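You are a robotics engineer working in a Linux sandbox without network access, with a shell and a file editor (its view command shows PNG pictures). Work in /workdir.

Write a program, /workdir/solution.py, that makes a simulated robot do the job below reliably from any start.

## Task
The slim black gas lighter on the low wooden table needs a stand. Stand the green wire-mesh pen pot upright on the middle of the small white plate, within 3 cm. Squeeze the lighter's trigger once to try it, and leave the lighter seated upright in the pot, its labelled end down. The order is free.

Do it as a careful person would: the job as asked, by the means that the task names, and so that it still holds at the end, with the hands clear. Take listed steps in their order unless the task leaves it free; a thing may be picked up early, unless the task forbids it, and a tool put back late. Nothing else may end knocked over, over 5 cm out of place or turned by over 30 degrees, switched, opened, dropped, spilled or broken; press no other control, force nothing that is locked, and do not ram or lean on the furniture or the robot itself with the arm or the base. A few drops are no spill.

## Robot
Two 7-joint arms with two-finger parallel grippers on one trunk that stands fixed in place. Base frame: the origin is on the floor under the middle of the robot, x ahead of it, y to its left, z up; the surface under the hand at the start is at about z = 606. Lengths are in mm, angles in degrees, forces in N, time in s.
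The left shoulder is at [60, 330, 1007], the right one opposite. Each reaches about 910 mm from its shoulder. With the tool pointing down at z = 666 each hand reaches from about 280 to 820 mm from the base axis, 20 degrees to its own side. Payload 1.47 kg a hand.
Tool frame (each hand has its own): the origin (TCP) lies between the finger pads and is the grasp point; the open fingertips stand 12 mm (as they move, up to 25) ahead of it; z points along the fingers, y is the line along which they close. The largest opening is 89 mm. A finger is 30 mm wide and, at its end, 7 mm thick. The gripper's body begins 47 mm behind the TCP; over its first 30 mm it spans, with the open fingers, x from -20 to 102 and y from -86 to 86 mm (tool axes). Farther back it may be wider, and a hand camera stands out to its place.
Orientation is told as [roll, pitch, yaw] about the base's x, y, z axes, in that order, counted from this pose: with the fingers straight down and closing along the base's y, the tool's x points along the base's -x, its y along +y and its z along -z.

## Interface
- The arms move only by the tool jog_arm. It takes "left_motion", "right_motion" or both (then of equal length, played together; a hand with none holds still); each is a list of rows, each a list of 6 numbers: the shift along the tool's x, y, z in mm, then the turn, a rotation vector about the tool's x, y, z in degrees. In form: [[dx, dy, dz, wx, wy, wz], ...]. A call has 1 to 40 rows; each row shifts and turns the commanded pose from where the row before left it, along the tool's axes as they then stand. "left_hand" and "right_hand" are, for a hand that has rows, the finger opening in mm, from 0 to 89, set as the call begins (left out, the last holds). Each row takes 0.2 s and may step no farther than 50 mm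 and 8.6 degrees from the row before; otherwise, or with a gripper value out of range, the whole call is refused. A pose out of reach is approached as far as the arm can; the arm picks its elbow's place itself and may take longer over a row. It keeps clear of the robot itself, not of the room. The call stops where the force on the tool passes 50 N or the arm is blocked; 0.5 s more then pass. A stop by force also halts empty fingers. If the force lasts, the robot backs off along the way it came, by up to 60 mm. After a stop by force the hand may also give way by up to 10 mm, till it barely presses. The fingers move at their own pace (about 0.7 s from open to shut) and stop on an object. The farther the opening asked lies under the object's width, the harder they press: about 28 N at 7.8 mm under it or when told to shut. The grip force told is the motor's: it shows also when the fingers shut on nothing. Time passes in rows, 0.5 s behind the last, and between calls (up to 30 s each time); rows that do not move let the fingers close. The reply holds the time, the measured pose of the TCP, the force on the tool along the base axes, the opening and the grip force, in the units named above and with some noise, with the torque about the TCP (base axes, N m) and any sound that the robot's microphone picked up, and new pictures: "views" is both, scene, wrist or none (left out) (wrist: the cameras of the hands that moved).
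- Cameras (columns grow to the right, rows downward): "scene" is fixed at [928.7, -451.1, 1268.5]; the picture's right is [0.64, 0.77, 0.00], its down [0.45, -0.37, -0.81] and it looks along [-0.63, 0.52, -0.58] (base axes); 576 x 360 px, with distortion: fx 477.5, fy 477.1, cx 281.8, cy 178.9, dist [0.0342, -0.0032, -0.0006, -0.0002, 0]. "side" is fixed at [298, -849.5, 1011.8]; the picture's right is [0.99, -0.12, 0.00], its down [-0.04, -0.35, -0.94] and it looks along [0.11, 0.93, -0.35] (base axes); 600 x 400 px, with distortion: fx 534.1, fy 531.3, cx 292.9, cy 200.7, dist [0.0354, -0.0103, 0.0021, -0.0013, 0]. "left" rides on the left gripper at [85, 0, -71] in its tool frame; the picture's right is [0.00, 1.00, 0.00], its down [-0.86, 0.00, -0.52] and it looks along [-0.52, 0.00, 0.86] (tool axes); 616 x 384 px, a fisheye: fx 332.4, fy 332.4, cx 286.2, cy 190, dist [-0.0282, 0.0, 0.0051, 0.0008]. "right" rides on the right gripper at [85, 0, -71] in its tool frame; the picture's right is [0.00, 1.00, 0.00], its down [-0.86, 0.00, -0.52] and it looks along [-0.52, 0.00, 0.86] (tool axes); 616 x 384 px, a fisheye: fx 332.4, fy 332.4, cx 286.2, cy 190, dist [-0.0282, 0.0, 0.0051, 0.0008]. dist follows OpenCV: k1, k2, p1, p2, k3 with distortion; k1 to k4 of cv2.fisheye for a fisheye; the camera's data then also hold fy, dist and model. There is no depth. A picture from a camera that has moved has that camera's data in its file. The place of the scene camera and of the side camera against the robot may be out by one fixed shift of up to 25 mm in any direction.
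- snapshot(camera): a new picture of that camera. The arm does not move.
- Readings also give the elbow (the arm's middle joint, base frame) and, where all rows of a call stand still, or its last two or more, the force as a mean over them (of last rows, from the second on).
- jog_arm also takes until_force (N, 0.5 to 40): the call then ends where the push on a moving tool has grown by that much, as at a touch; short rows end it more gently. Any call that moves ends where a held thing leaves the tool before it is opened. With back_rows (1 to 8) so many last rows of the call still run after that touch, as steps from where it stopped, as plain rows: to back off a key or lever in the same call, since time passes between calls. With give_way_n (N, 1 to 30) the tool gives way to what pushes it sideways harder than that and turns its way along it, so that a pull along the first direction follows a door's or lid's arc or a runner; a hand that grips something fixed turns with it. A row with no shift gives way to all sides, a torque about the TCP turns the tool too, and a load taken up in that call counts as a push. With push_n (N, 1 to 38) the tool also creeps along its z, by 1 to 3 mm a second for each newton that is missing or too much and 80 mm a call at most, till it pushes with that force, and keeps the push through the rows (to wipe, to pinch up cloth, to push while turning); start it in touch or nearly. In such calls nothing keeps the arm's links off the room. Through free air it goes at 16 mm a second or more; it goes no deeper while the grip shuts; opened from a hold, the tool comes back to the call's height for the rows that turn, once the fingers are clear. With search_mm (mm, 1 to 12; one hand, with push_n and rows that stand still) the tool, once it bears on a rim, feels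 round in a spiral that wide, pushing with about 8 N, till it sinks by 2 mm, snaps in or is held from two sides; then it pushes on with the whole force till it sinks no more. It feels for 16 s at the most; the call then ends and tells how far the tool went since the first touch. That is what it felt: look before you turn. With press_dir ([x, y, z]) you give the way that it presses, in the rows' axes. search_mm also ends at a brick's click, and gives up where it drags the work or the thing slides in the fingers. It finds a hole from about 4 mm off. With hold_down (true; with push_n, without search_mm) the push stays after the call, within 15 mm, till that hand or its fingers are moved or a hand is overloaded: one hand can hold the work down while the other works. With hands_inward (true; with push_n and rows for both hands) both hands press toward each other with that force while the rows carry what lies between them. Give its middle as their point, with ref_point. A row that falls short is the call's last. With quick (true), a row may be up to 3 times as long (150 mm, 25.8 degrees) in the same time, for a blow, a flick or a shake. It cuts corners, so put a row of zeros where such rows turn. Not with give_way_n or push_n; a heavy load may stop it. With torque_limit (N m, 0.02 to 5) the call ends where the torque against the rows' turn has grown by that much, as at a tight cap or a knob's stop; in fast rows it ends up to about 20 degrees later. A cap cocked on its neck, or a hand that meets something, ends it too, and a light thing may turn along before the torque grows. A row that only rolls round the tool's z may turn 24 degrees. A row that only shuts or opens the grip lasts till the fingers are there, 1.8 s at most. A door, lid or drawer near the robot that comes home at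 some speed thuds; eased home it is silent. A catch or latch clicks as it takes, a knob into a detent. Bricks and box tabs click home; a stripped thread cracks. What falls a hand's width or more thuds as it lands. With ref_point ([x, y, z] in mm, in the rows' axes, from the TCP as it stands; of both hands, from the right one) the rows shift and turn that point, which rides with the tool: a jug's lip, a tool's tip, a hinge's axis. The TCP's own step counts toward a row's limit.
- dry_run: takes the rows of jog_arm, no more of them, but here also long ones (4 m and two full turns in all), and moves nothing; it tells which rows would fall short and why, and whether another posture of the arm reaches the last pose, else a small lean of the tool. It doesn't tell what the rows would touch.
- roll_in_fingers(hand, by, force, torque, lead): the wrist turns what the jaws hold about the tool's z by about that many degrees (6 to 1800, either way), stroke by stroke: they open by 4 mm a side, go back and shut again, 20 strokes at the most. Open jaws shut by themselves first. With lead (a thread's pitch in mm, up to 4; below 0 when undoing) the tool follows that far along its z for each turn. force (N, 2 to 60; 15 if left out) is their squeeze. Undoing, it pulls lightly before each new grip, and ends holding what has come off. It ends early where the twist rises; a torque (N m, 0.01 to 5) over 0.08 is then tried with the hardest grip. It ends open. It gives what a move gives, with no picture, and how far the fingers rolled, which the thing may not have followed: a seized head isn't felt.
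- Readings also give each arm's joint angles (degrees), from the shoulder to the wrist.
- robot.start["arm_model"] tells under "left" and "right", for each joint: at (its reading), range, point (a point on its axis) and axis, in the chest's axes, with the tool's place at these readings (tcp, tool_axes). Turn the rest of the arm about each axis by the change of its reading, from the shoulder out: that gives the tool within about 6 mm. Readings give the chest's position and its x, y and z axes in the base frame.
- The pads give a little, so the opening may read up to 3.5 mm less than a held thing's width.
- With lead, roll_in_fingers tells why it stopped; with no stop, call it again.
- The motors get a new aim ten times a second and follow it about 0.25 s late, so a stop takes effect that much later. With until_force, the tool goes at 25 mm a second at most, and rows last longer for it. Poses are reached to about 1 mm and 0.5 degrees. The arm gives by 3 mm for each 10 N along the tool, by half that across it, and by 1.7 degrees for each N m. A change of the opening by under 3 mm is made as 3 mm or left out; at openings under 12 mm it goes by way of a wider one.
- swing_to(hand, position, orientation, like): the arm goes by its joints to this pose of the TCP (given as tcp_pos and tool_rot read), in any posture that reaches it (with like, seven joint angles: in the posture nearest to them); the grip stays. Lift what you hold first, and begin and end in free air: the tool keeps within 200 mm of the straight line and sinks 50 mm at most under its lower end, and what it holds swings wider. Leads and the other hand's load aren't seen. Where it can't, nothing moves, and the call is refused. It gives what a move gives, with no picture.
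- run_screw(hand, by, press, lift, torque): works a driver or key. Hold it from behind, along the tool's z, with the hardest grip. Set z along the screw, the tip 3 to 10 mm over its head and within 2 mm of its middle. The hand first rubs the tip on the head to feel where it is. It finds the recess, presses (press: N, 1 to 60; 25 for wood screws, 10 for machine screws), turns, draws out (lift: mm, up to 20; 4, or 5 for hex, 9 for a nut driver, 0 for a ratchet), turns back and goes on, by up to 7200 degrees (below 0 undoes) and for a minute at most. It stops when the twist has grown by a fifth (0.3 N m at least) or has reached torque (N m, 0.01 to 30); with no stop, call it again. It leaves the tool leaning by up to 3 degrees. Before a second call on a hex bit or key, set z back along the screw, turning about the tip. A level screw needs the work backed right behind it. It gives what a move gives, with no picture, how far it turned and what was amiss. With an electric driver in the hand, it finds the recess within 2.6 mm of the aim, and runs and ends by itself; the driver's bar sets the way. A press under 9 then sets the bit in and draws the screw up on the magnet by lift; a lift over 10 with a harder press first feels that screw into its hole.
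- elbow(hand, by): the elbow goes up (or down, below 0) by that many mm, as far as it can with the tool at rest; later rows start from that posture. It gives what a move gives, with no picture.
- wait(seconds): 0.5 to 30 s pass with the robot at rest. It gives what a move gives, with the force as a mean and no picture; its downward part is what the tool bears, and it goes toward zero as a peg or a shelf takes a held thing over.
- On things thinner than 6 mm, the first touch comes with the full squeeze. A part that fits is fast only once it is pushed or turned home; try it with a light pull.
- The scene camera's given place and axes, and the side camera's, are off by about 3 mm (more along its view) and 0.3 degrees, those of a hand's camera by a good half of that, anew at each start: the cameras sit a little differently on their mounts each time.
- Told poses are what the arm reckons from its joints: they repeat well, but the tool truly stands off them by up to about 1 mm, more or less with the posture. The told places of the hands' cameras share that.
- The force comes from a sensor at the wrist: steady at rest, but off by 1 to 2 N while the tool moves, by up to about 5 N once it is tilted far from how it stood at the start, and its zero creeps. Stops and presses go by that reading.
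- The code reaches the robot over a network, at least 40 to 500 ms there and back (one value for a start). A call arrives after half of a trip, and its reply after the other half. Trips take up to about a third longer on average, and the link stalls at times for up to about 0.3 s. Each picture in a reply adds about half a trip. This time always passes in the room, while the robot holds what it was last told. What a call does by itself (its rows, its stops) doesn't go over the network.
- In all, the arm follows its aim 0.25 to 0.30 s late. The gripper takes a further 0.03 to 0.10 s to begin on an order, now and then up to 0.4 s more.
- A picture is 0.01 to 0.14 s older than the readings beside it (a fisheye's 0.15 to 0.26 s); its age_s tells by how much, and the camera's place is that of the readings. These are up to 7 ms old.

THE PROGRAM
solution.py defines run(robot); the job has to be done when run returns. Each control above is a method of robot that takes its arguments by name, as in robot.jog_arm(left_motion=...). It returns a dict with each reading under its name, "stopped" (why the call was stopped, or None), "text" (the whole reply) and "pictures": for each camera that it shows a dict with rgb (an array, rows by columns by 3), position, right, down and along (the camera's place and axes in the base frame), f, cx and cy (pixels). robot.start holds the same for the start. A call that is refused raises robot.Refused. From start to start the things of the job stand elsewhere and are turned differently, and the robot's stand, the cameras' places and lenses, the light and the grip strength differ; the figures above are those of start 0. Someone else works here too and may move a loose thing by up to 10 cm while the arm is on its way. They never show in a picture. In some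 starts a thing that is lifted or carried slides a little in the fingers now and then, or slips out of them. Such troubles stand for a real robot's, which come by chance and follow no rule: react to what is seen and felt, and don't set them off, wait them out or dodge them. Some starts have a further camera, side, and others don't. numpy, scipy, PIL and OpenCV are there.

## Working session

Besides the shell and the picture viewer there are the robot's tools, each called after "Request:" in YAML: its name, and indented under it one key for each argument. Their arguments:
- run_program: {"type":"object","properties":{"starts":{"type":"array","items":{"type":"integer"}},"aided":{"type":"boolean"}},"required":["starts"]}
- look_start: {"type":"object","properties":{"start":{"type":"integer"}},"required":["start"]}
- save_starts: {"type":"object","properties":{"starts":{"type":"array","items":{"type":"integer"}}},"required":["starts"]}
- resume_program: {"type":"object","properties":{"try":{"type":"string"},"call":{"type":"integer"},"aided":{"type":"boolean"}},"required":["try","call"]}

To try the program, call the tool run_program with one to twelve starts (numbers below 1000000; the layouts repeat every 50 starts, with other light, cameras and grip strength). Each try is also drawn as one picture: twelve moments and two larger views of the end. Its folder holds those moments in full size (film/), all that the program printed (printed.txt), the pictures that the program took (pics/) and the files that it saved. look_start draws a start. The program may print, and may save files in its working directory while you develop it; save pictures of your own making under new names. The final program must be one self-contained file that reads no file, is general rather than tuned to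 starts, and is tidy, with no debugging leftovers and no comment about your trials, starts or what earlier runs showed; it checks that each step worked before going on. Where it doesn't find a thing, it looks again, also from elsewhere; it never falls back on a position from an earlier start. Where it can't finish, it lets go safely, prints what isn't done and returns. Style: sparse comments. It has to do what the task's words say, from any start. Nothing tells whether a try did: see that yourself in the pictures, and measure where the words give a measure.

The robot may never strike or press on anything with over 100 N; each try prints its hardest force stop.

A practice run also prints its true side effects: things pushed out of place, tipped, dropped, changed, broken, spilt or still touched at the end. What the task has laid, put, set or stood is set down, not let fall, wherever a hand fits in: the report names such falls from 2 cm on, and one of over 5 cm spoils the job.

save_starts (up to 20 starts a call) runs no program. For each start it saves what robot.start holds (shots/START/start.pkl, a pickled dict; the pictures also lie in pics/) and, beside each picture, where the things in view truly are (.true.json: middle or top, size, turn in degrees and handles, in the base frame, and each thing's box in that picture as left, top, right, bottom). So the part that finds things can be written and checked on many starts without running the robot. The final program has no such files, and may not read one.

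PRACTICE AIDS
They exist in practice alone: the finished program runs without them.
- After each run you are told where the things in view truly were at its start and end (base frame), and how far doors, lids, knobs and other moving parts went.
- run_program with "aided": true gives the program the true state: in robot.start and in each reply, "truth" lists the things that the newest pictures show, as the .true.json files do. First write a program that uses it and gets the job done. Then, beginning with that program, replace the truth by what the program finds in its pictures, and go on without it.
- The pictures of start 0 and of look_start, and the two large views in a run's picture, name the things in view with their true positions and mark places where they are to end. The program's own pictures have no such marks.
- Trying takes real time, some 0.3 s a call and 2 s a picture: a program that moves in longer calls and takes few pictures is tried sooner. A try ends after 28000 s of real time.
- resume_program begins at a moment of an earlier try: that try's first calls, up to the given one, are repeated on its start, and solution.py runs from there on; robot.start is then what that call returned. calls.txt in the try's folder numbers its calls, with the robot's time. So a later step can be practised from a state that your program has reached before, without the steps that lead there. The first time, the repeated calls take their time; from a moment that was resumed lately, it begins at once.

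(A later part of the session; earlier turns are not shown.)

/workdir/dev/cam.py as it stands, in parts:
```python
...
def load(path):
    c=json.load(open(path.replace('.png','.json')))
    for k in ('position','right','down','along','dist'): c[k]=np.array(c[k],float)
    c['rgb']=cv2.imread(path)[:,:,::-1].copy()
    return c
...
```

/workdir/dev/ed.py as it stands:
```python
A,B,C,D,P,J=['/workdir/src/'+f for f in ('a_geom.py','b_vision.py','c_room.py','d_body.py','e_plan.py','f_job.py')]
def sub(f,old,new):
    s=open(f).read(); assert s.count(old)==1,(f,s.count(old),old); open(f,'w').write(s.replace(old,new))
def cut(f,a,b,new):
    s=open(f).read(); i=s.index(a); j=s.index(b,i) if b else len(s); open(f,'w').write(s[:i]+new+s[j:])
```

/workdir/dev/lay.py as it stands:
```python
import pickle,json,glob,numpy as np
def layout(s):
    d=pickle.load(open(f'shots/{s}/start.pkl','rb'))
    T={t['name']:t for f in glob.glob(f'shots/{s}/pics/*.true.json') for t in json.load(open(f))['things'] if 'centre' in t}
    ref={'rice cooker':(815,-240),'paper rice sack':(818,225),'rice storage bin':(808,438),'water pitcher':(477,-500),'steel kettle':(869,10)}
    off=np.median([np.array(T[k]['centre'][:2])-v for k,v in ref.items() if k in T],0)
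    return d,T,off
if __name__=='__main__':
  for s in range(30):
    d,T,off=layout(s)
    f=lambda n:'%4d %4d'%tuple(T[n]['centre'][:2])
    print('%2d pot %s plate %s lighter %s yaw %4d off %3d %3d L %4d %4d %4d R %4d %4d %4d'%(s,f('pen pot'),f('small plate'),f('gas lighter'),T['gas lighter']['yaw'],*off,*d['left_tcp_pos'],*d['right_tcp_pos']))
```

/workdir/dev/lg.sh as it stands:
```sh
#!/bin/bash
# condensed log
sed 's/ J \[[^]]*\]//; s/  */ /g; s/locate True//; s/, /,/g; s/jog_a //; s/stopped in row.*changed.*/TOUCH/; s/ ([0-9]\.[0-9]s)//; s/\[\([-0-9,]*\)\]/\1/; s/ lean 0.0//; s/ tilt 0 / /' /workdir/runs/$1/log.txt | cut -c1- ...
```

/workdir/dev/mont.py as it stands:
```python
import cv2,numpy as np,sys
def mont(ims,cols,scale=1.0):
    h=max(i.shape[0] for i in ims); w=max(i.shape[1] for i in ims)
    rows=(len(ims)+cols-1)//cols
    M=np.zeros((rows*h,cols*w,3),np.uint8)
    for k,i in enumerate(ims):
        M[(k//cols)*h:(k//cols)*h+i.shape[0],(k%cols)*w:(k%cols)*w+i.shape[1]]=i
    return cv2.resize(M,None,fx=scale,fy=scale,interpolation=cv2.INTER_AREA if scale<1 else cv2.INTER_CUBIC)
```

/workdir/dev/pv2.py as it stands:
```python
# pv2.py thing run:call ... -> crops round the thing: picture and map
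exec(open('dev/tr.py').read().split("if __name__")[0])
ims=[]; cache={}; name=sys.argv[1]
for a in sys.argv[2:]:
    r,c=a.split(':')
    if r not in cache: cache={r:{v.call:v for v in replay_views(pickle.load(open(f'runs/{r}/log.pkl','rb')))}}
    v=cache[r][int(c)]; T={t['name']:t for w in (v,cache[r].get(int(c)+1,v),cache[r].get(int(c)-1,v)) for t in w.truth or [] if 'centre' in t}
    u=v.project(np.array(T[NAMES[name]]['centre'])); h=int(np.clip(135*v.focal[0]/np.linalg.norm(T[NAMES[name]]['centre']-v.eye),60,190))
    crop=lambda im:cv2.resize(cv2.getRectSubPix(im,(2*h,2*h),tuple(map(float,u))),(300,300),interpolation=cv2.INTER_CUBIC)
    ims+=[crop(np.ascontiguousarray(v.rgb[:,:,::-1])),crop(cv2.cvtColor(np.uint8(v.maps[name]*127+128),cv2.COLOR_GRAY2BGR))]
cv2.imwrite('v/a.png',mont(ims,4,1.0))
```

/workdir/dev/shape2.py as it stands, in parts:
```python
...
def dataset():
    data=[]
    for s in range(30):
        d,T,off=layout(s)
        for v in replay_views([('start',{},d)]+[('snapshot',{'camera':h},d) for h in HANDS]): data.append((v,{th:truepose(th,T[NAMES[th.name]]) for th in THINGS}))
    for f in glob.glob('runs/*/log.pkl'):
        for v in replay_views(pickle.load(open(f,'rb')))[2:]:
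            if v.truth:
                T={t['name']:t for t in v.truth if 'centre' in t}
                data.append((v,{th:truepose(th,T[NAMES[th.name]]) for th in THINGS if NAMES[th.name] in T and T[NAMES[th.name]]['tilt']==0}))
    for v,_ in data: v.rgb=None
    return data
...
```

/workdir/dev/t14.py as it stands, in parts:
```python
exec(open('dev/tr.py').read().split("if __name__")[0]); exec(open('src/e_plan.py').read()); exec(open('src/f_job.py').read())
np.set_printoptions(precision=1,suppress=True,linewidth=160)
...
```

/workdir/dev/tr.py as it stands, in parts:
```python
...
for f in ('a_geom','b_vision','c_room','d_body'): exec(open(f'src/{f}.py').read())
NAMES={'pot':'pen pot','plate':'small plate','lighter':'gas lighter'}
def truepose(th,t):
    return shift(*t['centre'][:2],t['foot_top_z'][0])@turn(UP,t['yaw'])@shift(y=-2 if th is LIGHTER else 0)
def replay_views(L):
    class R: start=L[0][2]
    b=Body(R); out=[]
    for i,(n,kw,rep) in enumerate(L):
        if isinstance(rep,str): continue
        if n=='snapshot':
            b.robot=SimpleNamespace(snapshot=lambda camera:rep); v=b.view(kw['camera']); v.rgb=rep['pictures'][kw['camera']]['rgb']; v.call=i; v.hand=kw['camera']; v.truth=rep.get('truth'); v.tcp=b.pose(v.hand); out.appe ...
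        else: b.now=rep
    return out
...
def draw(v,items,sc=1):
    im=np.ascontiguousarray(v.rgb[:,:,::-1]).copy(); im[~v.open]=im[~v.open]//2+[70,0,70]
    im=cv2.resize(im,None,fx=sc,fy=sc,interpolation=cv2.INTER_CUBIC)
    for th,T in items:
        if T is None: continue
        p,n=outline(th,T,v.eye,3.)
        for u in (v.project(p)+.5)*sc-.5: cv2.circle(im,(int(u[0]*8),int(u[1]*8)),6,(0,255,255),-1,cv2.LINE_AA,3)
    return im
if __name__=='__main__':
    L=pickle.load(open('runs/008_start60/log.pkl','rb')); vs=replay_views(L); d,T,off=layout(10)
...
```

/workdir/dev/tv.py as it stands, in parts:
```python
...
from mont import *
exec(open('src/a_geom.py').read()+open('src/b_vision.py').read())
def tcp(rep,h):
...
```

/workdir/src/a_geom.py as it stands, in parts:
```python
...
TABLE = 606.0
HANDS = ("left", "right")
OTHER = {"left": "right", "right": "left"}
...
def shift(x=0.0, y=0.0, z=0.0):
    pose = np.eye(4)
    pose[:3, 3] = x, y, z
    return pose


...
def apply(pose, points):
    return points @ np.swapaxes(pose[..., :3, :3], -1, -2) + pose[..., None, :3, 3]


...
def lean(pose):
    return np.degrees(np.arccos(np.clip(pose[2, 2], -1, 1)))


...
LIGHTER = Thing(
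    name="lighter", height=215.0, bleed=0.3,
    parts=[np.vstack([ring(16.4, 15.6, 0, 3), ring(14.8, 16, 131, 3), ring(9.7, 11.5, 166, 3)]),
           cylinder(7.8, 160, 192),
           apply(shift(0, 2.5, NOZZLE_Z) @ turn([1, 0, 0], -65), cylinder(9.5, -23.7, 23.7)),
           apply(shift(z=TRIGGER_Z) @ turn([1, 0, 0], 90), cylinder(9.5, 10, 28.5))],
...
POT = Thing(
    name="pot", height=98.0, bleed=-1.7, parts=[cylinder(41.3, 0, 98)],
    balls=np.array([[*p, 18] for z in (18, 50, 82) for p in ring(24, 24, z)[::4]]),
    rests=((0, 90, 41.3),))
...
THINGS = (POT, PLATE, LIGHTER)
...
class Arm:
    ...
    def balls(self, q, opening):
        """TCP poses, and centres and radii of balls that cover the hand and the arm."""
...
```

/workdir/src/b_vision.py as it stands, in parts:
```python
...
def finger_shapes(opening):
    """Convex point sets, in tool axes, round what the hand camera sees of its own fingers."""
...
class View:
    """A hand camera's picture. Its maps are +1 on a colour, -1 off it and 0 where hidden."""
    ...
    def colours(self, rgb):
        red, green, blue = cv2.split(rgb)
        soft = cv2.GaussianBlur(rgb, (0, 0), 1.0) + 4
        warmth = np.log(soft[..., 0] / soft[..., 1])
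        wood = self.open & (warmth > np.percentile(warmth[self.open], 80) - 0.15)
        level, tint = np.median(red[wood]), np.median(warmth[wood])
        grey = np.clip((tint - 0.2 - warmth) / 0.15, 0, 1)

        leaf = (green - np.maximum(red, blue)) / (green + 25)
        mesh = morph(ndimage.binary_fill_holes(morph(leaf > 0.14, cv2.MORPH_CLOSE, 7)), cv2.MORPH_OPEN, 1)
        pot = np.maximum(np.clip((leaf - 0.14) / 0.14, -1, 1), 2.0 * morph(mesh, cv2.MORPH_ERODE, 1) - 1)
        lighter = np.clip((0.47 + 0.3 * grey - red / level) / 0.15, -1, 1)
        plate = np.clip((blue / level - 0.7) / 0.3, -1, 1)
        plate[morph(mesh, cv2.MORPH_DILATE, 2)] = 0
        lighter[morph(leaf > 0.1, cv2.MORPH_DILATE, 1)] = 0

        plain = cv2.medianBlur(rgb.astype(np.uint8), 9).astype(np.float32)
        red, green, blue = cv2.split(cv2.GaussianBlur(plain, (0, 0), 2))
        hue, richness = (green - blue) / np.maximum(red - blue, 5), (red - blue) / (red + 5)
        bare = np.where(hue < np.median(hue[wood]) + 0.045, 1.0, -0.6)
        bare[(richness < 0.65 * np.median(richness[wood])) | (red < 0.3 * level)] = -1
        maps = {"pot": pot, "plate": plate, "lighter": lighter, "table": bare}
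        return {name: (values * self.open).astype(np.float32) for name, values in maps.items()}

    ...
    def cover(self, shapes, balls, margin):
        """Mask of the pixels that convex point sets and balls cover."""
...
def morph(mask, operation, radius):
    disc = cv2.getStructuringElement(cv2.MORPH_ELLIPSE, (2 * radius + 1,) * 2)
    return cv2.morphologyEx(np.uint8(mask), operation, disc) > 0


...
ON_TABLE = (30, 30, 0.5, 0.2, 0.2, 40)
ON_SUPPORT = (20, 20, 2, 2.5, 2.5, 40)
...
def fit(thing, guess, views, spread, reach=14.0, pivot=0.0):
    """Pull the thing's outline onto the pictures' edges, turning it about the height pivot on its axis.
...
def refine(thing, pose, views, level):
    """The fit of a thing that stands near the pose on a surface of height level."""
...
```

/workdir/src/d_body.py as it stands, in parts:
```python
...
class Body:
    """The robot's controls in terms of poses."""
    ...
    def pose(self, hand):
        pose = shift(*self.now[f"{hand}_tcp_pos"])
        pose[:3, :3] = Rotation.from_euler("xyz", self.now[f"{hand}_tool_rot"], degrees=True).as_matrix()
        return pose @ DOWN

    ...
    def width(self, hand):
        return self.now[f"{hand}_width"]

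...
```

View /workdir/v/a.png

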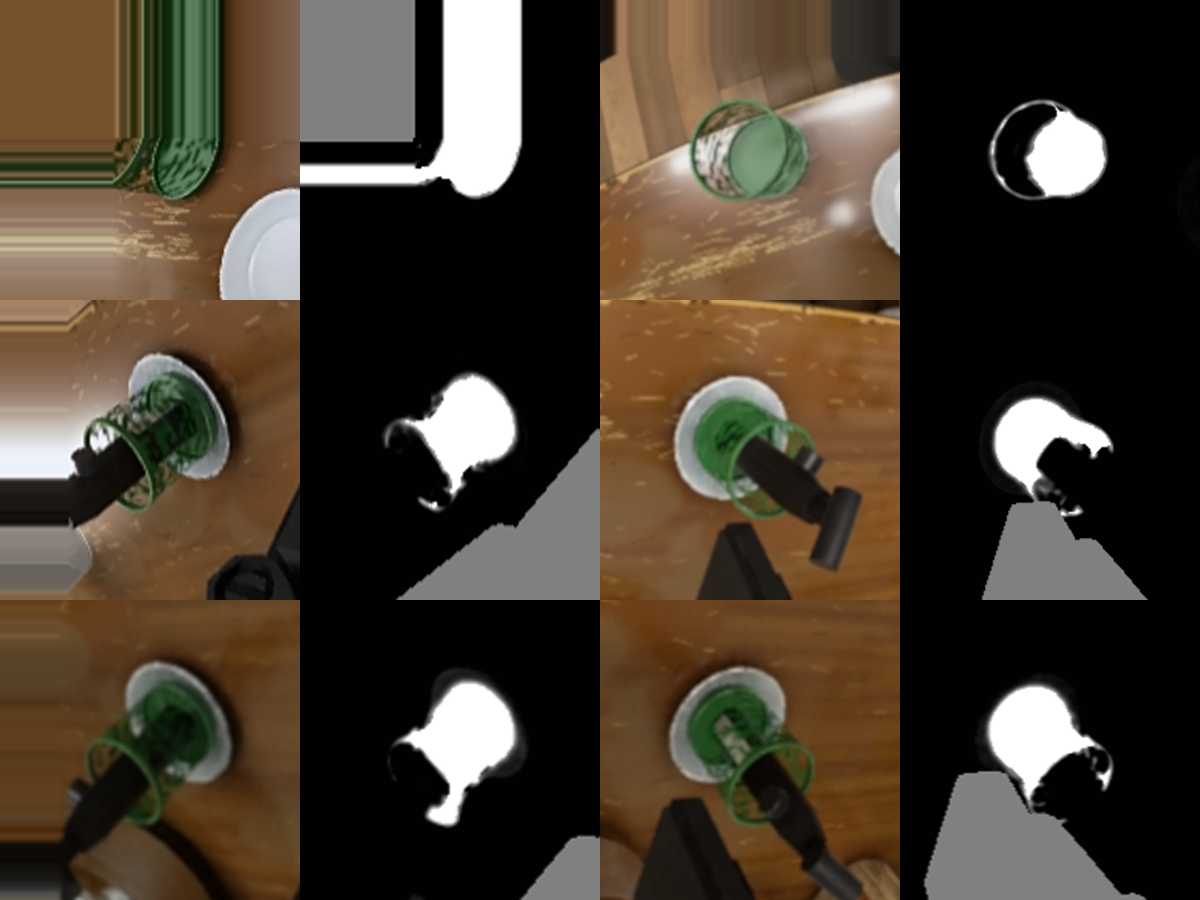

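```bash
cd /workdir && cat > dev/t15.py <<'E'
# benchmark of fits on logged view pairs
import os
exec(open('dev/tr.py').read().split("if __name__")[0])
np.set_printoptions(precision=2,suppress=True,linewidth=170)
def gather():
    C=[]
    for run in sorted(glob.glob('runs/*/log.pkl')):
        L=pickle.load(open(run,'rb')); T={}; now=L[0][2]; prev=None
        class R: start=L[0][2]
        b=Body(R)
        for i,(n,k,r) in enumerate(L):
            if isinstance(r,str): continue
            if n!='snapshot': b.now=r; prev=None; T={}; continue
            h=k['camera']
            if h not in HANDS: continue
            T.update({t['name']:t for t in r.get('truth') or [] if 'centre' in t})
            a=(r['pictures'][h],[apply(b.pose(h),s) for s in finger_shapes(b.width(h))],b.balls(OTHER[h])+[0,0,0,6])
            if h=='right' and prev and T: C.append((run[5:-8],i,[prev,a],dict(T),min(b.width(x) for x in HANDS)))
            prev=a
    return C
if not os.path.exists('/tmp/pairs.pkl'): pickle.dump(gather(),open('/tmp/pairs.pkl','wb'))
C=pickle.load(open('/tmp/pairs.pkl','rb'))
def bench(things=(POT,),step=1,show=0):
    rng=np.random.default_rng(0); R={}
    for run,i,A,T,w in C[::step]:
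        V=[View(*a) for a in A]; p=T.get('pen pot'); l=T.get('gas lighter'); pl=T.get('small plate')
        if not p or not l or not pl: continue
        inpot=np.hypot(*np.subtract(p['centre'],l['centre'])[:2])<30
        for th in things:
            t=T[NAMES[th.name]]; true=truepose(th,t); d=rng.normal(0,3,2)
            if t['tilt']>5 or true[2,3]>TABLE+15 or (th is POT and w<14) or (th is LIGHTER and 15<w<30): continue
            level=TABLE if true[2,3]<TABLE+3 else true[2,3]
            f=refine(th,shift(*d)@true,V,level) if th is not LIGHTER else fit(th,shift(*d)@true,V,ON_TABLE if level==TABLE else ON_SUPPORT)
            e=apply(f.pose,np.array([[0,2*(th is LIGHTER),th.height/2]]))[0]-t['centre']
            on=np.hypot(*np.subtract(p['centre'],pl['centre'])[:2])<30
            key=(th.name,'close' if w<80 else 'far','inpot' if inpot else 'on' if on else 'free')
            R.setdefault(key,[]).append([np.hypot(*e[:2]),abs(e[2]),abs(lean(f.pose)-t['tilt']),f.quality,f.hits])
            if f.quality<show: print(run,i,key,e,round(f.quality,2))
    for k in sorted(R):
        v=np.array(R[k]); print(*k,len(v),'mean',v.mean(0),'max',v.max(0)[:3],'q min/5%',np.percentile(v[:,3],[0,5]))
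if __name__=='__main__': print(len(C)); bench(THINGS)
E
time python dev/t15.py
```

```text
571
lighter close free 66 mean [ 3.81  0.52  0.03  0.67 96.13] max [9.33 0.72 0.34] q min/5% [0.   0.41]
lighter close inpot 55 mean [  3.96   1.74   1.13   0.67 106.78] max [9.42 3.67 3.36] q min/5% [0.26 0.48]
lighter close on 118 mean [  3.36   0.51   0.04   0.68 108.78] max [10.06  0.72  0.14] q min/5% [0.   0.52]
lighter far free 98 mean [  3.     0.53   0.04   0.74 151.75] max [7.99 0.73 0.1 ] q min/5% [0.47 0.61]
lighter far inpot 51 mean [  3.15   1.22   0.54   0.67 106.34] max [8.34 2.99 1.27] q min/5% [0.44 0.48]
lighter far on 41 mean [  4.12   0.55   0.03   0.75 152.77] max [11.15  0.66  0.07] q min/5% [0.38 0.63]
plate close free 66 mean [  2.3    0.08   0.02   0.8  124.03] max [7.11 0.5  0.05] q min/5% [0.  0.5]
plate close inpot 101 mean [ 2.4   0.04  0.01  0.7  89.68] max [7.35 0.17 0.05] q min/5% [0.26 0.51]
plate close on 181 mean [  2.36   0.06   0.01   0.79 107.18] max [7.26 0.26 0.04] q min/5% [0.21 0.61]
plate far free 98 mean [  2.23   0.08   0.02   0.82 181.88] max [6.21 0.39 0.05] q min/5% [0.   0.52]
plate far inpot 55 mean [  2.67   0.07   0.01   0.77 138.05] max [6.09 0.28 0.02] q min/5% [0.44 0.53]
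plate far on 70 mean [  2.43   0.05   0.01   0.85 139.99] max [5.05 0.2  0.03] q min/5% [0.59 0.65]
pot close free 45 mean [  2.     0.1    0.02   0.7  110.77] max [5.47 0.35 0.06] q min/5% [0.5  0.52]
pot close inpot 94 mean [ 3.14  1.24  0.53  0.53 93.61] max [7.65 3.02 2.22] q min/5% [0.31 0.39]
pot close on 124 mean [  2.66   0.95   0.76   0.6  100.97] max [7.79 3.52 2.64] q min/5% [0.37 0.45]
pot far free 98 mean [  2.32   0.06   0.02   0.68 122.76] max [7.19 0.18 0.05] q min/5% [0.   0.38]
pot far inpot 52 mean [  2.95   1.78   0.58   0.47 108.03] max [6.82 3.11 1.95] q min/5% [0.3  0.38]
pot far on 62 mean [  2.81   0.79   0.87   0.61 137.72] max [5.84 3.11 2.68] q min/5% [0.37 0.53]
real	1m15.454s
user	1m12.855s
sys	0m2.653s
```

```bash
cd /workdir && cat > dev/t16.py <<'E'
exec(open('dev/t15.py').read().split("if __name__=='__main__': print")[0])
src=open('src/b_vision.py').read()
def variant(th,bleed,hide,a=0.5):
    s=src.replace("leaf = (green - np.maximum(red, blue)) / (green + 25)",f"old = (green - np.maximum(red, blue)) / (green + 25)\n        leaf = (green - np.maximum({a} * red + {1-a} * blue, blue)) / (green + 25)")
    s=s.replace("leaf > 0.14",f"leaf > {th}").replace("(leaf - 0.14) / 0.14",f"(leaf - {th}) / {th}").replace("morph(leaf > 0.1,","morph(old > 0.1,")
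    if hide: s=s.replace("        red, green, blue = cv2.split(cv2.GaussianBlur(plain","        pot[morph(lighter > 0.5, cv2.MORPH_DILATE, 1) & ~mesh] = 0\n        red, green, blue = cv2.split(cv2.GaussianBlur(plain")
    exec(s,globals()); POT.bleed=bleed
for a in sys.argv[1:]:
    print('==',a); variant(*eval(a)); bench((POT,),2)
E
(python dev/t16.py 0.16,-0.5,0 0.16,-0.5,1 0.2,-1,0 > /tmp/a.txt & python dev/t16.py 0.12,0,0 0.14,-0.8,0,0.65 0.14,-1.7,1,1.0 > /tmp/b.txt; wait); cat /tmp/a.txt /tmp/b.txt
```

```text
== 0.16,-0.5,0
pot close free 26 mean [  2.17   0.1    0.03   0.72 114.4 ] max [5.19 0.36 0.06] q min/5% [0.52 0.56]
pot close inpot 47 mean [ 3.31  1.44  0.64  0.57 98.33] max [7.73 3.53 2.65] q min/5% [0.29 0.41]
pot close on 64 mean [  3.26   0.98   0.62   0.64 105.09] max [8.86 3.81 1.93] q min/5% [0.31 0.49]
pot far free 46 mean [  2.26   0.04   0.02   0.66 118.08] max [9.93 0.11 0.05] q min/5% [0.   0.34]
pot far inpot 27 mean [  2.5    0.99   0.67   0.51 118.57] max [7.37 2.58 2.56] q min/5% [0.32 0.34]
pot far on 28 mean [  2.81   0.8    0.6    0.65 145.93] max [4.48 2.79 2.41] q min/5% [0.53 0.59]
== 0.16,-0.5,1
pot close free 26 mean [ 2.18  0.1   0.03  0.68 97.36] max [5.09 0.34 0.06] q min/5% [0.48 0.55]
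pot close inpot 47 mean [ 3.42  1.53  0.57  0.62 87.34] max [7.82 3.45 2.61] q min/5% [0.3  0.45]
pot close on 64 mean [ 3.2   0.98  0.6   0.62 95.77] max [8.   3.81 1.93] q min/5% [0.31 0.5 ]
pot far free 46 mean [  2.23   0.04   0.02   0.62 106.53] max [9.93 0.12 0.04] q min/5% [0.   0.32]
pot far inpot 27 mean [  2.42   1.     0.72   0.57 110.61] max [7.32 2.42 2.37] q min/5% [0.33 0.39]
pot far on 28 mean [  2.71   0.85   0.58   0.63 136.91] max [4.41 2.81 2.3 ] q min/5% [0.48 0.55]
== 0.2,-1,0
pot close free 26 mean [ 2.23  0.1   0.02  0.6  95.62] max [5.46 0.36 0.05] q min/5% [0.45 0.45]
pot close inpot 47 mean [ 3.43  1.44  0.65  0.47 81.93] max [8.05 3.45 2.58] q min/5% [0.15 0.36]
pot close on 64 mean [ 3.29  0.99  0.62  0.54 88.86] max [8.17 3.79 1.95] q min/5% [0.19 0.41]
pot far free 46 mean [ 2.26  0.03  0.01  0.49 87.25] max [9.93 0.09 0.03] q min/5% [0.   0.18]
pot far inpot 27 mean [ 2.55  0.98  0.67  0.4  93.05] max [7.65 2.54 2.55] q min/5% [0.21 0.24]
pot far on 28 mean [  2.85   0.83   0.6    0.54 120.62] max [4.56 2.84 2.32] q min/5% [0.4  0.43]
== 0.12,0,0
pot close free 26 mean [  2.16   0.09   0.03   0.77 122.88] max [5.06 0.35 0.07] q min/5% [0.53 0.66]
pot close inpot 47 mean [  3.27   1.43   0.61   0.62 107.95] max [7.86 3.65 2.62] q min/5% [0.43 0.46]
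pot close on 64 mean [  3.21   0.99   0.6    0.7  115.26] max [8.44 3.84 1.91] q min/5% [0.37 0.56]
pot far free 46 mean [  2.34   0.05   0.02   0.76 136.02] max [9.93 0.13 0.06] q min/5% [0.   0.55]
pot far inpot 27 mean [  2.46   0.97   0.61   0.59 134.81] max [6.59 2.7  2.68] q min/5% [0.36 0.39]
pot far on 28 mean [  2.79   0.77   0.6    0.73 163.36] max [4.5  2.75 2.47] q min/5% [0.61 0.67]
== 0.14,-0.8,0,0.65
pot close free 26 mean [  2.16   0.09   0.03   0.75 120.1 ] max [5.06 0.35 0.07] q min/5% [0.55 0.62]
pot close inpot 47 mean [  3.22   1.37   0.55   0.61 105.35] max [7.38 3.25 1.93] q min/5% [0.39 0.44]
pot close on 64 mean [  2.88   0.94   0.68   0.69 115.94] max [6.82 3.65 1.86] q min/5% [0.36 0.52]
pot far free 46 mean [  2.3    0.05   0.03   0.77 137.75] max [9.93 0.15 0.05] q min/5% [0.   0.55]
pot far inpot 27 mean [  2.56   1.26   0.57   0.59 136.72] max [6.53 2.89 1.94] q min/5% [0.35 0.38]
pot far on 28 mean [  2.85   0.84   0.61   0.74 165.91] max [4.58 2.84 1.77] q min/5% [0.65 0.68]
== 0.14,-1.7,1,1.0
pot close free 26 mean [ 2.17  0.09  0.02  0.65 85.56] max [5.33 0.33 0.05] q min/5% [0.41 0.46]
pot close inpot 47 mean [ 3.34  1.43  0.55  0.59 80.76] max [7.68 3.16 1.94] q min/5% [0.3 0.4]
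pot close on 64 mean [ 2.59  0.89  0.77  0.6  92.4 ] max [6.88 3.47 1.84] q min/5% [0.44 0.46]
pot far free 46 mean [ 2.4   0.05  0.02  0.59 95.68] max [9.93 0.16 0.05] q min/5% [0.   0.29]
pot far inpot 27 mean [  2.7    1.64   0.54   0.54 102.4 ] max [5.3  2.58 1.8 ] q min/5% [0.33 0.4 ]
pot far on 28 mean [  2.97   0.97   0.64   0.61 130.99] max [5.13 2.61 1.86] q min/5% [0.47 0.48]
```

```bash
cd /workdir && cat > dev/t17.py <<'E'
exec(open('dev/t16.py').read().split("for a in sys.argv")[0])
S=[]
for f in sorted(glob.glob('shots/*/start.pkl')):
    n=int(f.split('/')[1]); d=pickle.load(open(f,'rb')); T={t['name']:t for g in glob.glob(f'shots/{n}/pics/*.true.json') for t in (lambda j:j if isinstance(j,list) else j.get('things',[]))(json.load(open(g))) if 'centre' in t}
    if 'pen pot' in T: S.append((n,d,T))
print(len(S))
for a in sys.argv[1:]:
    variant(*eval(a)); out=[]
    for n,d,T in S:
        for v in replay_views([('start',{},d)]+[('snapshot',{'camera':h},d) for h in HANDS]):
            m=(v.maps['pot']>0)&~v.cover([apply(truepose(POT,T['pen pot']),POT.parts[0])],[],8); out.append((int(m.sum()),n,v.hand))
    for run,i,A,T,w in C[::5]:
        if 'pen pot' in T and T['pen pot']['tilt']<5:
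          for x in A:
            v=View(*x); m=(v.maps['pot']>0)&~v.cover([apply(truepose(POT,T['pen pot']),POT.parts[0])],[],8); out.append((int(m.sum()),run,i))
    out.sort(key=lambda o:-o[0]); print(a,np.mean([o[0] for o in out]),out[:8])
E
(python dev/t16.py 0.14,-0.8,1,0.65 0.13,-0.5,0,0.65 0.14,-0.5,0,0.58 > /tmp/a.txt & python dev/t17.py 0.14,-1.7,0,1.0 0.14,-0.8,0,0.65 0.12,0,0,0.5 > /tmp/b.txt 2>&1; wait); cat /tmp/a.txt /tmp/b.txt
```

```text
== 0.14,-0.8,1,0.65
pot close free 26 mean [ 2.16  0.09  0.03  0.7  98.03] max [4.99 0.33 0.06] q min/5% [0.5  0.56]
pot close inpot 47 mean [ 3.4   1.51  0.51  0.66 92.59] max [7.43 3.21 2.02] q min/5% [0.39 0.46]
pot close on 64 mean [  2.9    0.91   0.68   0.68 106.11] max [6.7  3.65 1.86] q min/5% [0.36 0.51]
pot far free 46 mean [  2.26   0.05   0.02   0.72 120.49] max [9.93 0.17 0.05] q min/5% [0.   0.51]
pot far inpot 27 mean [  2.51   1.24   0.6    0.66 127.26] max [6.45 2.66 1.78] q min/5% [0.38 0.43]
pot far on 28 mean [  2.72   0.93   0.5    0.71 155.9 ] max [4.56 2.83 1.67] q min/5% [0.59 0.6 ]
== 0.13,-0.5,0,0.65
pot close free 26 mean [  2.23   0.1    0.03   0.76 120.25] max [5.21 0.37 0.07] q min/5% [0.55 0.58]
pot close inpot 47 mean [  3.32   1.48   0.59   0.61 106.37] max [7.68 3.57 2.53] q min/5% [0.41 0.44]
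pot close on 64 mean [  2.95   1.07   0.69   0.7  116.98] max [7.31 3.9  1.86] q min/5% [0.38 0.54]
pot far free 46 mean [  2.35   0.06   0.03   0.78 137.95] max [9.93 0.15 0.06] q min/5% [0.   0.56]
pot far inpot 27 mean [  2.45   1.29   0.55   0.6  137.61] max [6.48 2.88 2.21] q min/5% [0.37 0.39]
pot far on 28 mean [  2.82   1.03   0.64   0.75 168.18] max [4.5  3.14 2.01] q min/5% [0.66 0.68]
== 0.14,-0.5,0,0.58
pot close free 26 mean [  2.18   0.09   0.03   0.76 120.79] max [5.11 0.36 0.07] q min/5% [0.55 0.63]
pot close inpot 47 mean [  3.29   1.45   0.59   0.61 105.25] max [7.53 3.5  2.54] q min/5% [0.39 0.44]
pot close on 64 mean [  3.07   1.01   0.67   0.7  115.34] max [7.56 3.82 1.9 ] q min/5% [0.35 0.53]
pot far free 46 mean [  2.32   0.05   0.02   0.76 135.74] max [9.93 0.14 0.05] q min/5% [0.   0.51]
pot far inpot 27 mean [  2.48   1.16   0.56   0.58 134.45] max [6.75 2.77 2.33] q min/5% [0.34 0.38]
pot far on 28 mean [  2.81   0.88   0.62   0.73 164.7 ] max [4.48 2.94 2.14] q min/5% [0.64 0.66]
90
0.14,-1.7,0,1.0 5.393401015228426 [(1216, '017_start103', 35), (88, 108, 'right'), (87, '016_start66', 35), (86, '017_start110', 31), (74, '011_start28', 112), (57, '012_start66', 11), (55, 66, 'right'), (46, 16, 'right')]
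0.14,-0.8,0,0.65 13.284263959390863 [(2809, '017_start103', 35), (215, 108, 'right'), (139, '016_start66', 35), (138, '012_start66', 11), (134, 66, 'right'), (126, '017_start110', 31), (108, 8, 'right'), (93, 16, 'right')]
0.12,0,0,0.5 33.37309644670051 [(5080, '017_start103', 35), (360, 108, 'right'), (292, '016_start126', 240), (285, '016_start126', 264), (228, '016_start66', 35), (225, 119, 'right'), (222, '011_start2', 21), (211, 8, 'right')]
```

```bash
cd /workdir && cp src/b_vision.py /tmp/b_vision_old.py && python - <<'E'
exec(open('dev/ed.py').read())
sub(B,"leaf = (green - np.maximum(red, blue)) / (green + 25)","leaf = (green - np.maximum(0.65 * red + 0.35 * blue, blue)) / (green + 25)")
sub(B,"morph(leaf > 0.1, cv2","morph(leaf > 0.14, cv2")
sub(A,"bleed=-1.7","bleed=-0.8")
E
(python dev/t15.py > /tmp/a.txt & python dev/inhand.py runs/01[01278]_* > /tmp/b.txt 2>&1; wait); cat /tmp/a.txt /tmp/b.txt; python dev/pv2.py pot 018_start32:4 018_start32:67 018_start32:68 018_start31:60 018_start31:61 017_start103:35
```

```text
571
lighter close free 66 mean [ 3.81  0.52  0.03  0.67 96.13] max [9.33 0.72 0.34] q min/5% [0.   0.41]
lighter close inpot 55 mean [  3.94   1.73   1.1    0.69 106.91] max [9.28 3.67 3.07] q min/5% [0.25 0.49]
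lighter close on 118 mean [  3.36   0.51   0.04   0.68 108.79] max [10.11  0.72  0.14] q min/5% [0.   0.52]
lighter far free 98 mean [  3.     0.53   0.04   0.74 151.75] max [7.99 0.73 0.1 ] q min/5% [0.47 0.61]
lighter far inpot 51 mean [  3.12   1.21   0.53   0.69 106.51] max [7.6  2.81 1.24] q min/5% [0.43 0.5 ]
lighter far on 41 mean [  4.12   0.55   0.03   0.75 152.77] max [11.15  0.66  0.07] q min/5% [0.38 0.63]
plate close free 66 mean [  2.31   0.08   0.02   0.8  123.63] max [7.11 0.5  0.05] q min/5% [0.  0.5]
plate close inpot 101 mean [ 2.43  0.04  0.01  0.7  86.17] max [8.32 0.16 0.05] q min/5% [0.26 0.5 ]
plate close on 181 mean [  2.34   0.05   0.01   0.79 102.88] max [7.26 0.26 0.04] q min/5% [0.21 0.6 ]
plate far free 98 mean [  2.23   0.08   0.02   0.82 181.84] max [6.21 0.39 0.05] q min/5% [0.   0.52]
plate far inpot 55 mean [  2.67   0.06   0.01   0.77 134.14] max [6.06 0.28 0.02] q min/5% [0.44 0.52]
plate far on 70 mean [  2.43   0.05   0.01   0.85 131.99] max [5.1  0.2  0.02] q min/5% [0.56 0.63]
pot close free 45 mean [  2.01   0.1    0.03   0.76 119.44] max [5.1  0.35 0.07] q min/5% [0.55 0.64]
pot close inpot 94 mean [  3.2    1.37   0.51   0.61 106.42] max [7.29 3.4  1.98] q min/5% [0.39 0.44]
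pot close on 124 mean [  2.9    0.96   0.67   0.69 115.66] max [6.82 3.71 1.92] q min/5% [0.36 0.5 ]
pot far free 98 mean [  2.22   0.06   0.02   0.78 141.93] max [5.67 0.2  0.06] q min/5% [0.   0.59]
pot far inpot 52 mean [  2.75   1.31   0.63   0.58 134.49] max [6.78 3.15 1.91] q min/5% [0.35 0.42]
pot far on 62 mean [  2.5    0.73   0.6    0.73 163.93] max [6.53 3.33 1.81] q min/5% [0.5  0.65]
010_start64 51 lighter [-2.  1.  1.] lean 6.8/5 dyaw -0 slid [12.  7.]
010_start64 54 lighter [-2.  2.  2.] lean 1.4/3 dyaw -1 slid [12.  7.]
011_start10 75 lighter [-2.  2. -5.] lean 0.1/0 dyaw -0 slid [5. 0.]
011_start10 78 lighter [-3.  3. -8.] lean 0.7/0 dyaw -0 slid [8. 1.]
011_start18 154 lighter [-2.  9. -4.] lean 0.7/1 dyaw 1 slid [4. 1.]
011_start2 66 lighter [-5. -4.  3.] lean 0.5/1 dyaw 1 slid [1. 1.]
011_start24 66 lighter [-1.  0. -3.] lean 3.8/0 dyaw -0 slid [6. 4.]
011_start27 117 lighter [-2. -2. -5.] lean 0.3/0 dyaw 0 slid [6. 0.]
011_start27 123 lighter [-1. -2. -5.] lean 0.2/0 dyaw -0 slid [5. 0.]
011_start28 63 lighter [ 1.  7. -9.] lean 4.0/0 dyaw 0 slid [12.  4.]
011_start28 67 lighter [  1.   8. -11.] lean 7.7/4 dyaw 1 slid [12.  4.]
011_start28 70 lighter [  1.   7. -11.] lean 7.8/4 dyaw 1 slid [13.  4.]
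011_start28 89 lighter [-1.  3. -6.] lean 0.3/1 dyaw 0 slid [7. 0.]
011_start28 92 lighter [-3.  3.  8.] lean 3.6/1 dyaw -0 slid [10.  4.]
011_start28 95 lighter [-3.  2. 10.] lean 3.4/1 dyaw -0 slid [11.  3.]
012_start55 81 lighter [-2. -4.  2.] lean 0.3/3 dyaw -0 slid [4. 0.]
012_start66 25 lighter [ 27.  12. -82.] lean 30.0/1 dyaw 89 slid [0. 0.]
017_start103 98 lighter [2. 2. 4.] lean 0.1/1 dyaw -1 slid [4. 0.]
017_start103 101 lighter [2. 2. 4.] lean 0.1/1 dyaw -1 slid [4. 0.]
017_start110 28 pot [-1. -2. -1.] lean 1.1/4 dyaw 0 slid [5. 1.]
017_start110 31 pot [-1. -2. -1.] lean 1.2/4 dyaw 0 slid [5. 1.]
017_start110 51 lighter [-0.  1. -0.] lean 0.8/1 dyaw 5 slid [1. 5.]
017_start112 51 lighter [  1.  -1. -10.] lean 0.6/0 dyaw 0 slid [10.  1.]
018_start33 53 lighter [-7.  0.  4.] lean 6.3/4 dyaw -3 slid [21.  7.]
018_start33 55 lighter [-7.  0.  4.] lean 6.2/4 dyaw -3 slid [21.  7.]
018_start33 58 lighter [-6.  0.  5.] lean 0.4/7 dyaw -3 slid [21.  7.]
116 pot [1.94 1.41 0.55 0.  ] lighter [3.35 3.78 1.4  2.14]
```

View /workdir/v/a.png

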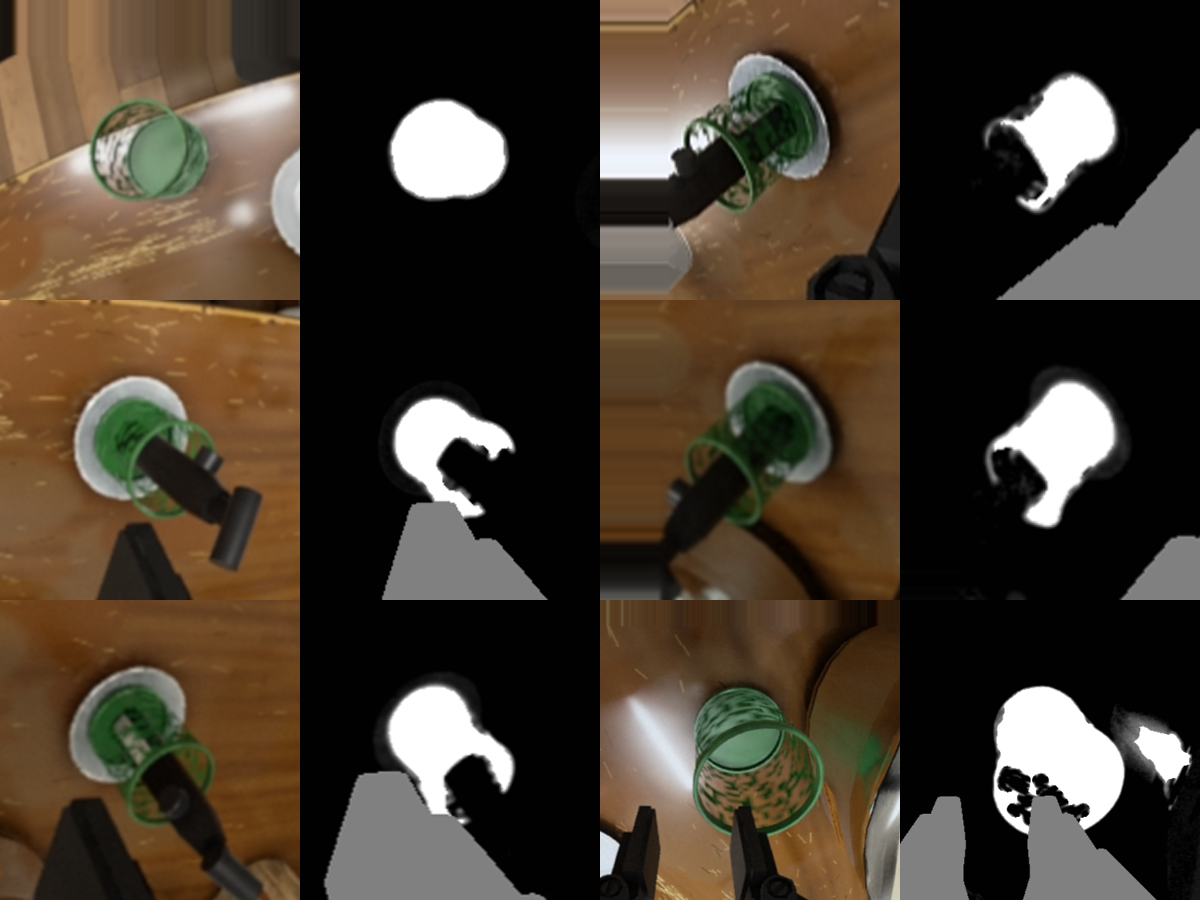

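```bash
cd /workdir && dev/lg.sh 018_start33 150 | sed -n '/#4[0-9] /,/#72 /p'; python - <<'E'
exec(open('dev/tr.py').read().split("if __name__")[0])
L=pickle.load(open('runs/018_start33/log.pkl','rb')); vs={v.call:v for v in replay_views(L)}
ims=[]
for c in (52,53,57,58):
    v=vs[c]; ims.append(draw(v,[]))
    for t in v.truth or []:
        if 'lighter' in t['name']: print(c,v.hand,{k:t[k] for k in t if k in('name','centre','tilt','yaw','foot_top_z')})
cv2.imwrite('v/a.png',mont(ims,2,1.0))
E
```

```text
 #41 t83 swing l 617,286,920 w 88.9 F [0.4,0.3,-0.2]
 #42 t86 l 617,286,920 w 51.9 F [0.2,0.2,-0.1]
 #43 t89 l 617,287,855 w 51.9 F [0.3,0.3,0.0]
  lighter at 641,308,713 lean 0.1 | err [-0.6,-4.8,-0.5] dyaw 1 q0.73 h83 n8
 #46 t92 l 625,283,856 w 51.9 F [0.0,0.2,0.2]
  lighter at 642,308,713 | err [-0.1,-4.7,-0.5] dyaw 1 q0.64 h73 n8
 #49 t98 l 641,308,804 w 51.9 F [0.1,0.0,0.1]
 #50 t100 l 640,308,804 w 21.8 F [0.6,0.5,2.6]
 #51 t106 l 445,69,825 w 22.2 F [0.4,0.9,0.1]
 see_load True lighter at 466,61,719 lean 6.3 | err [-6.9,0.3,4.4] tilt 4 dyaw -3 best q0.60 n11 slid [21. 6.7]
  plate at 372,-25,616 | err [0.4,-1.7,0.0] q0.87 h90 n1
  pot at 372,-25,664 lean 1.2 | err [0.3,-1.7,-0.2] tilt 1 q0.76 h131 n1
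Looking again: the lighter has slid in the fingers.
 see_load True lighter at 466,61,719 lean 6.2 | err [-7.1,0.3,4.2] tilt 4 dyaw -3 best q0.68 n11 slid [21.1 6.6]
 #56 t111 l 468,70,828 w 22.2 F [0.4,0.4,-1.2]
 see_load True lighter at 478,61,721 lean 0.4 | err [-5.5,0.1,4.8] tilt 7 dyaw -3 best q0.67 n11 slid [21.1 6.6]
 #59 t114 l 469,70,828 w 22.2 F [0.2,0.2,-0.1] TOUCH
 #60 t116 l 469,69,828 w 51.5 F [0.1,0.2,-0.1]
 #61 t118 l 449,85,882 w 51.5 F [0.2,0.4,-0.2]
 #62 t120 l 449,85,920 w 51.5 F [0.3,0.2,0.2]
 #63 t122 l 449,85,920 w 88.9 F [0.3,0.4,0.0]
 #64 t124 swing l 400,200,965 w 88.9 F [0.0,0.8,-0.3]
  plate at 372,-26,616 | err [0.1,-2.5,0.1] q0.79 h129 n1
  pot at 372,-26,665 lean 1.1 | err [0.1,-2.6,0.8] tilt 1 q0.76 h167 n1
  lighter at 474,63,713 | err [-0.2,-4.3,-0.6] dyaw -1 q0.85 h151 n8
 plan_pick lighter->pot left cost 2.0 tilt 15
 #67 t129 swing l 460,70,920 w 88.9 F [0.2,0.5,-0.1]
 #68 t131 l 460,70,920 w 51.5 F [0.2,0.3,0.0]
 #69 t135 l 460,71,861 w 51.5 F [0.3,0.3,0.2]
  lighter at 474,64,713 lean 0.1 | err [-0.3,-2.7,-0.6] dyaw -1 q0.78 h135 n8
 #72 t140 l 474,64,802 w 51.5 F [0.4,0.6,0.1]
52 left {'name': 'gas lighter', 'centre': [473.0, 61.0, 715.0], 'yaw': 64.0, 'tilt': 4, 'foot_top_z': [606.0, 824.0]}
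53 right {'name': 'gas lighter', 'centre': [473.0, 61.0, 715.0], 'yaw': 64.0, 'tilt': 4, 'foot_top_z': [606.0, 824.0]}
53 right {'name': 'gas lighter trigger', 'centre': [496.0, 49.0, 731.0]}
57 left {'name': 'gas lighter', 'centre': [484.0, 61.0, 716.0], 'yaw': 63.0, 'tilt': 7, 'foot_top_z': [606.0, 826.0]}
57 left {'name': 'gas lighter trigger', 'centre': [509.0, 49.0, 730.0]}
58 right {'name': 'gas lighter', 'centre': [484.0, 61.0, 716.0], 'yaw': 63.0, 'tilt': 7, 'foot_top_z': [606.0, 826.0]}
58 right {'name': 'gas lighter trigger', 'centre': [509.0, 49.0, 730.0]}
```

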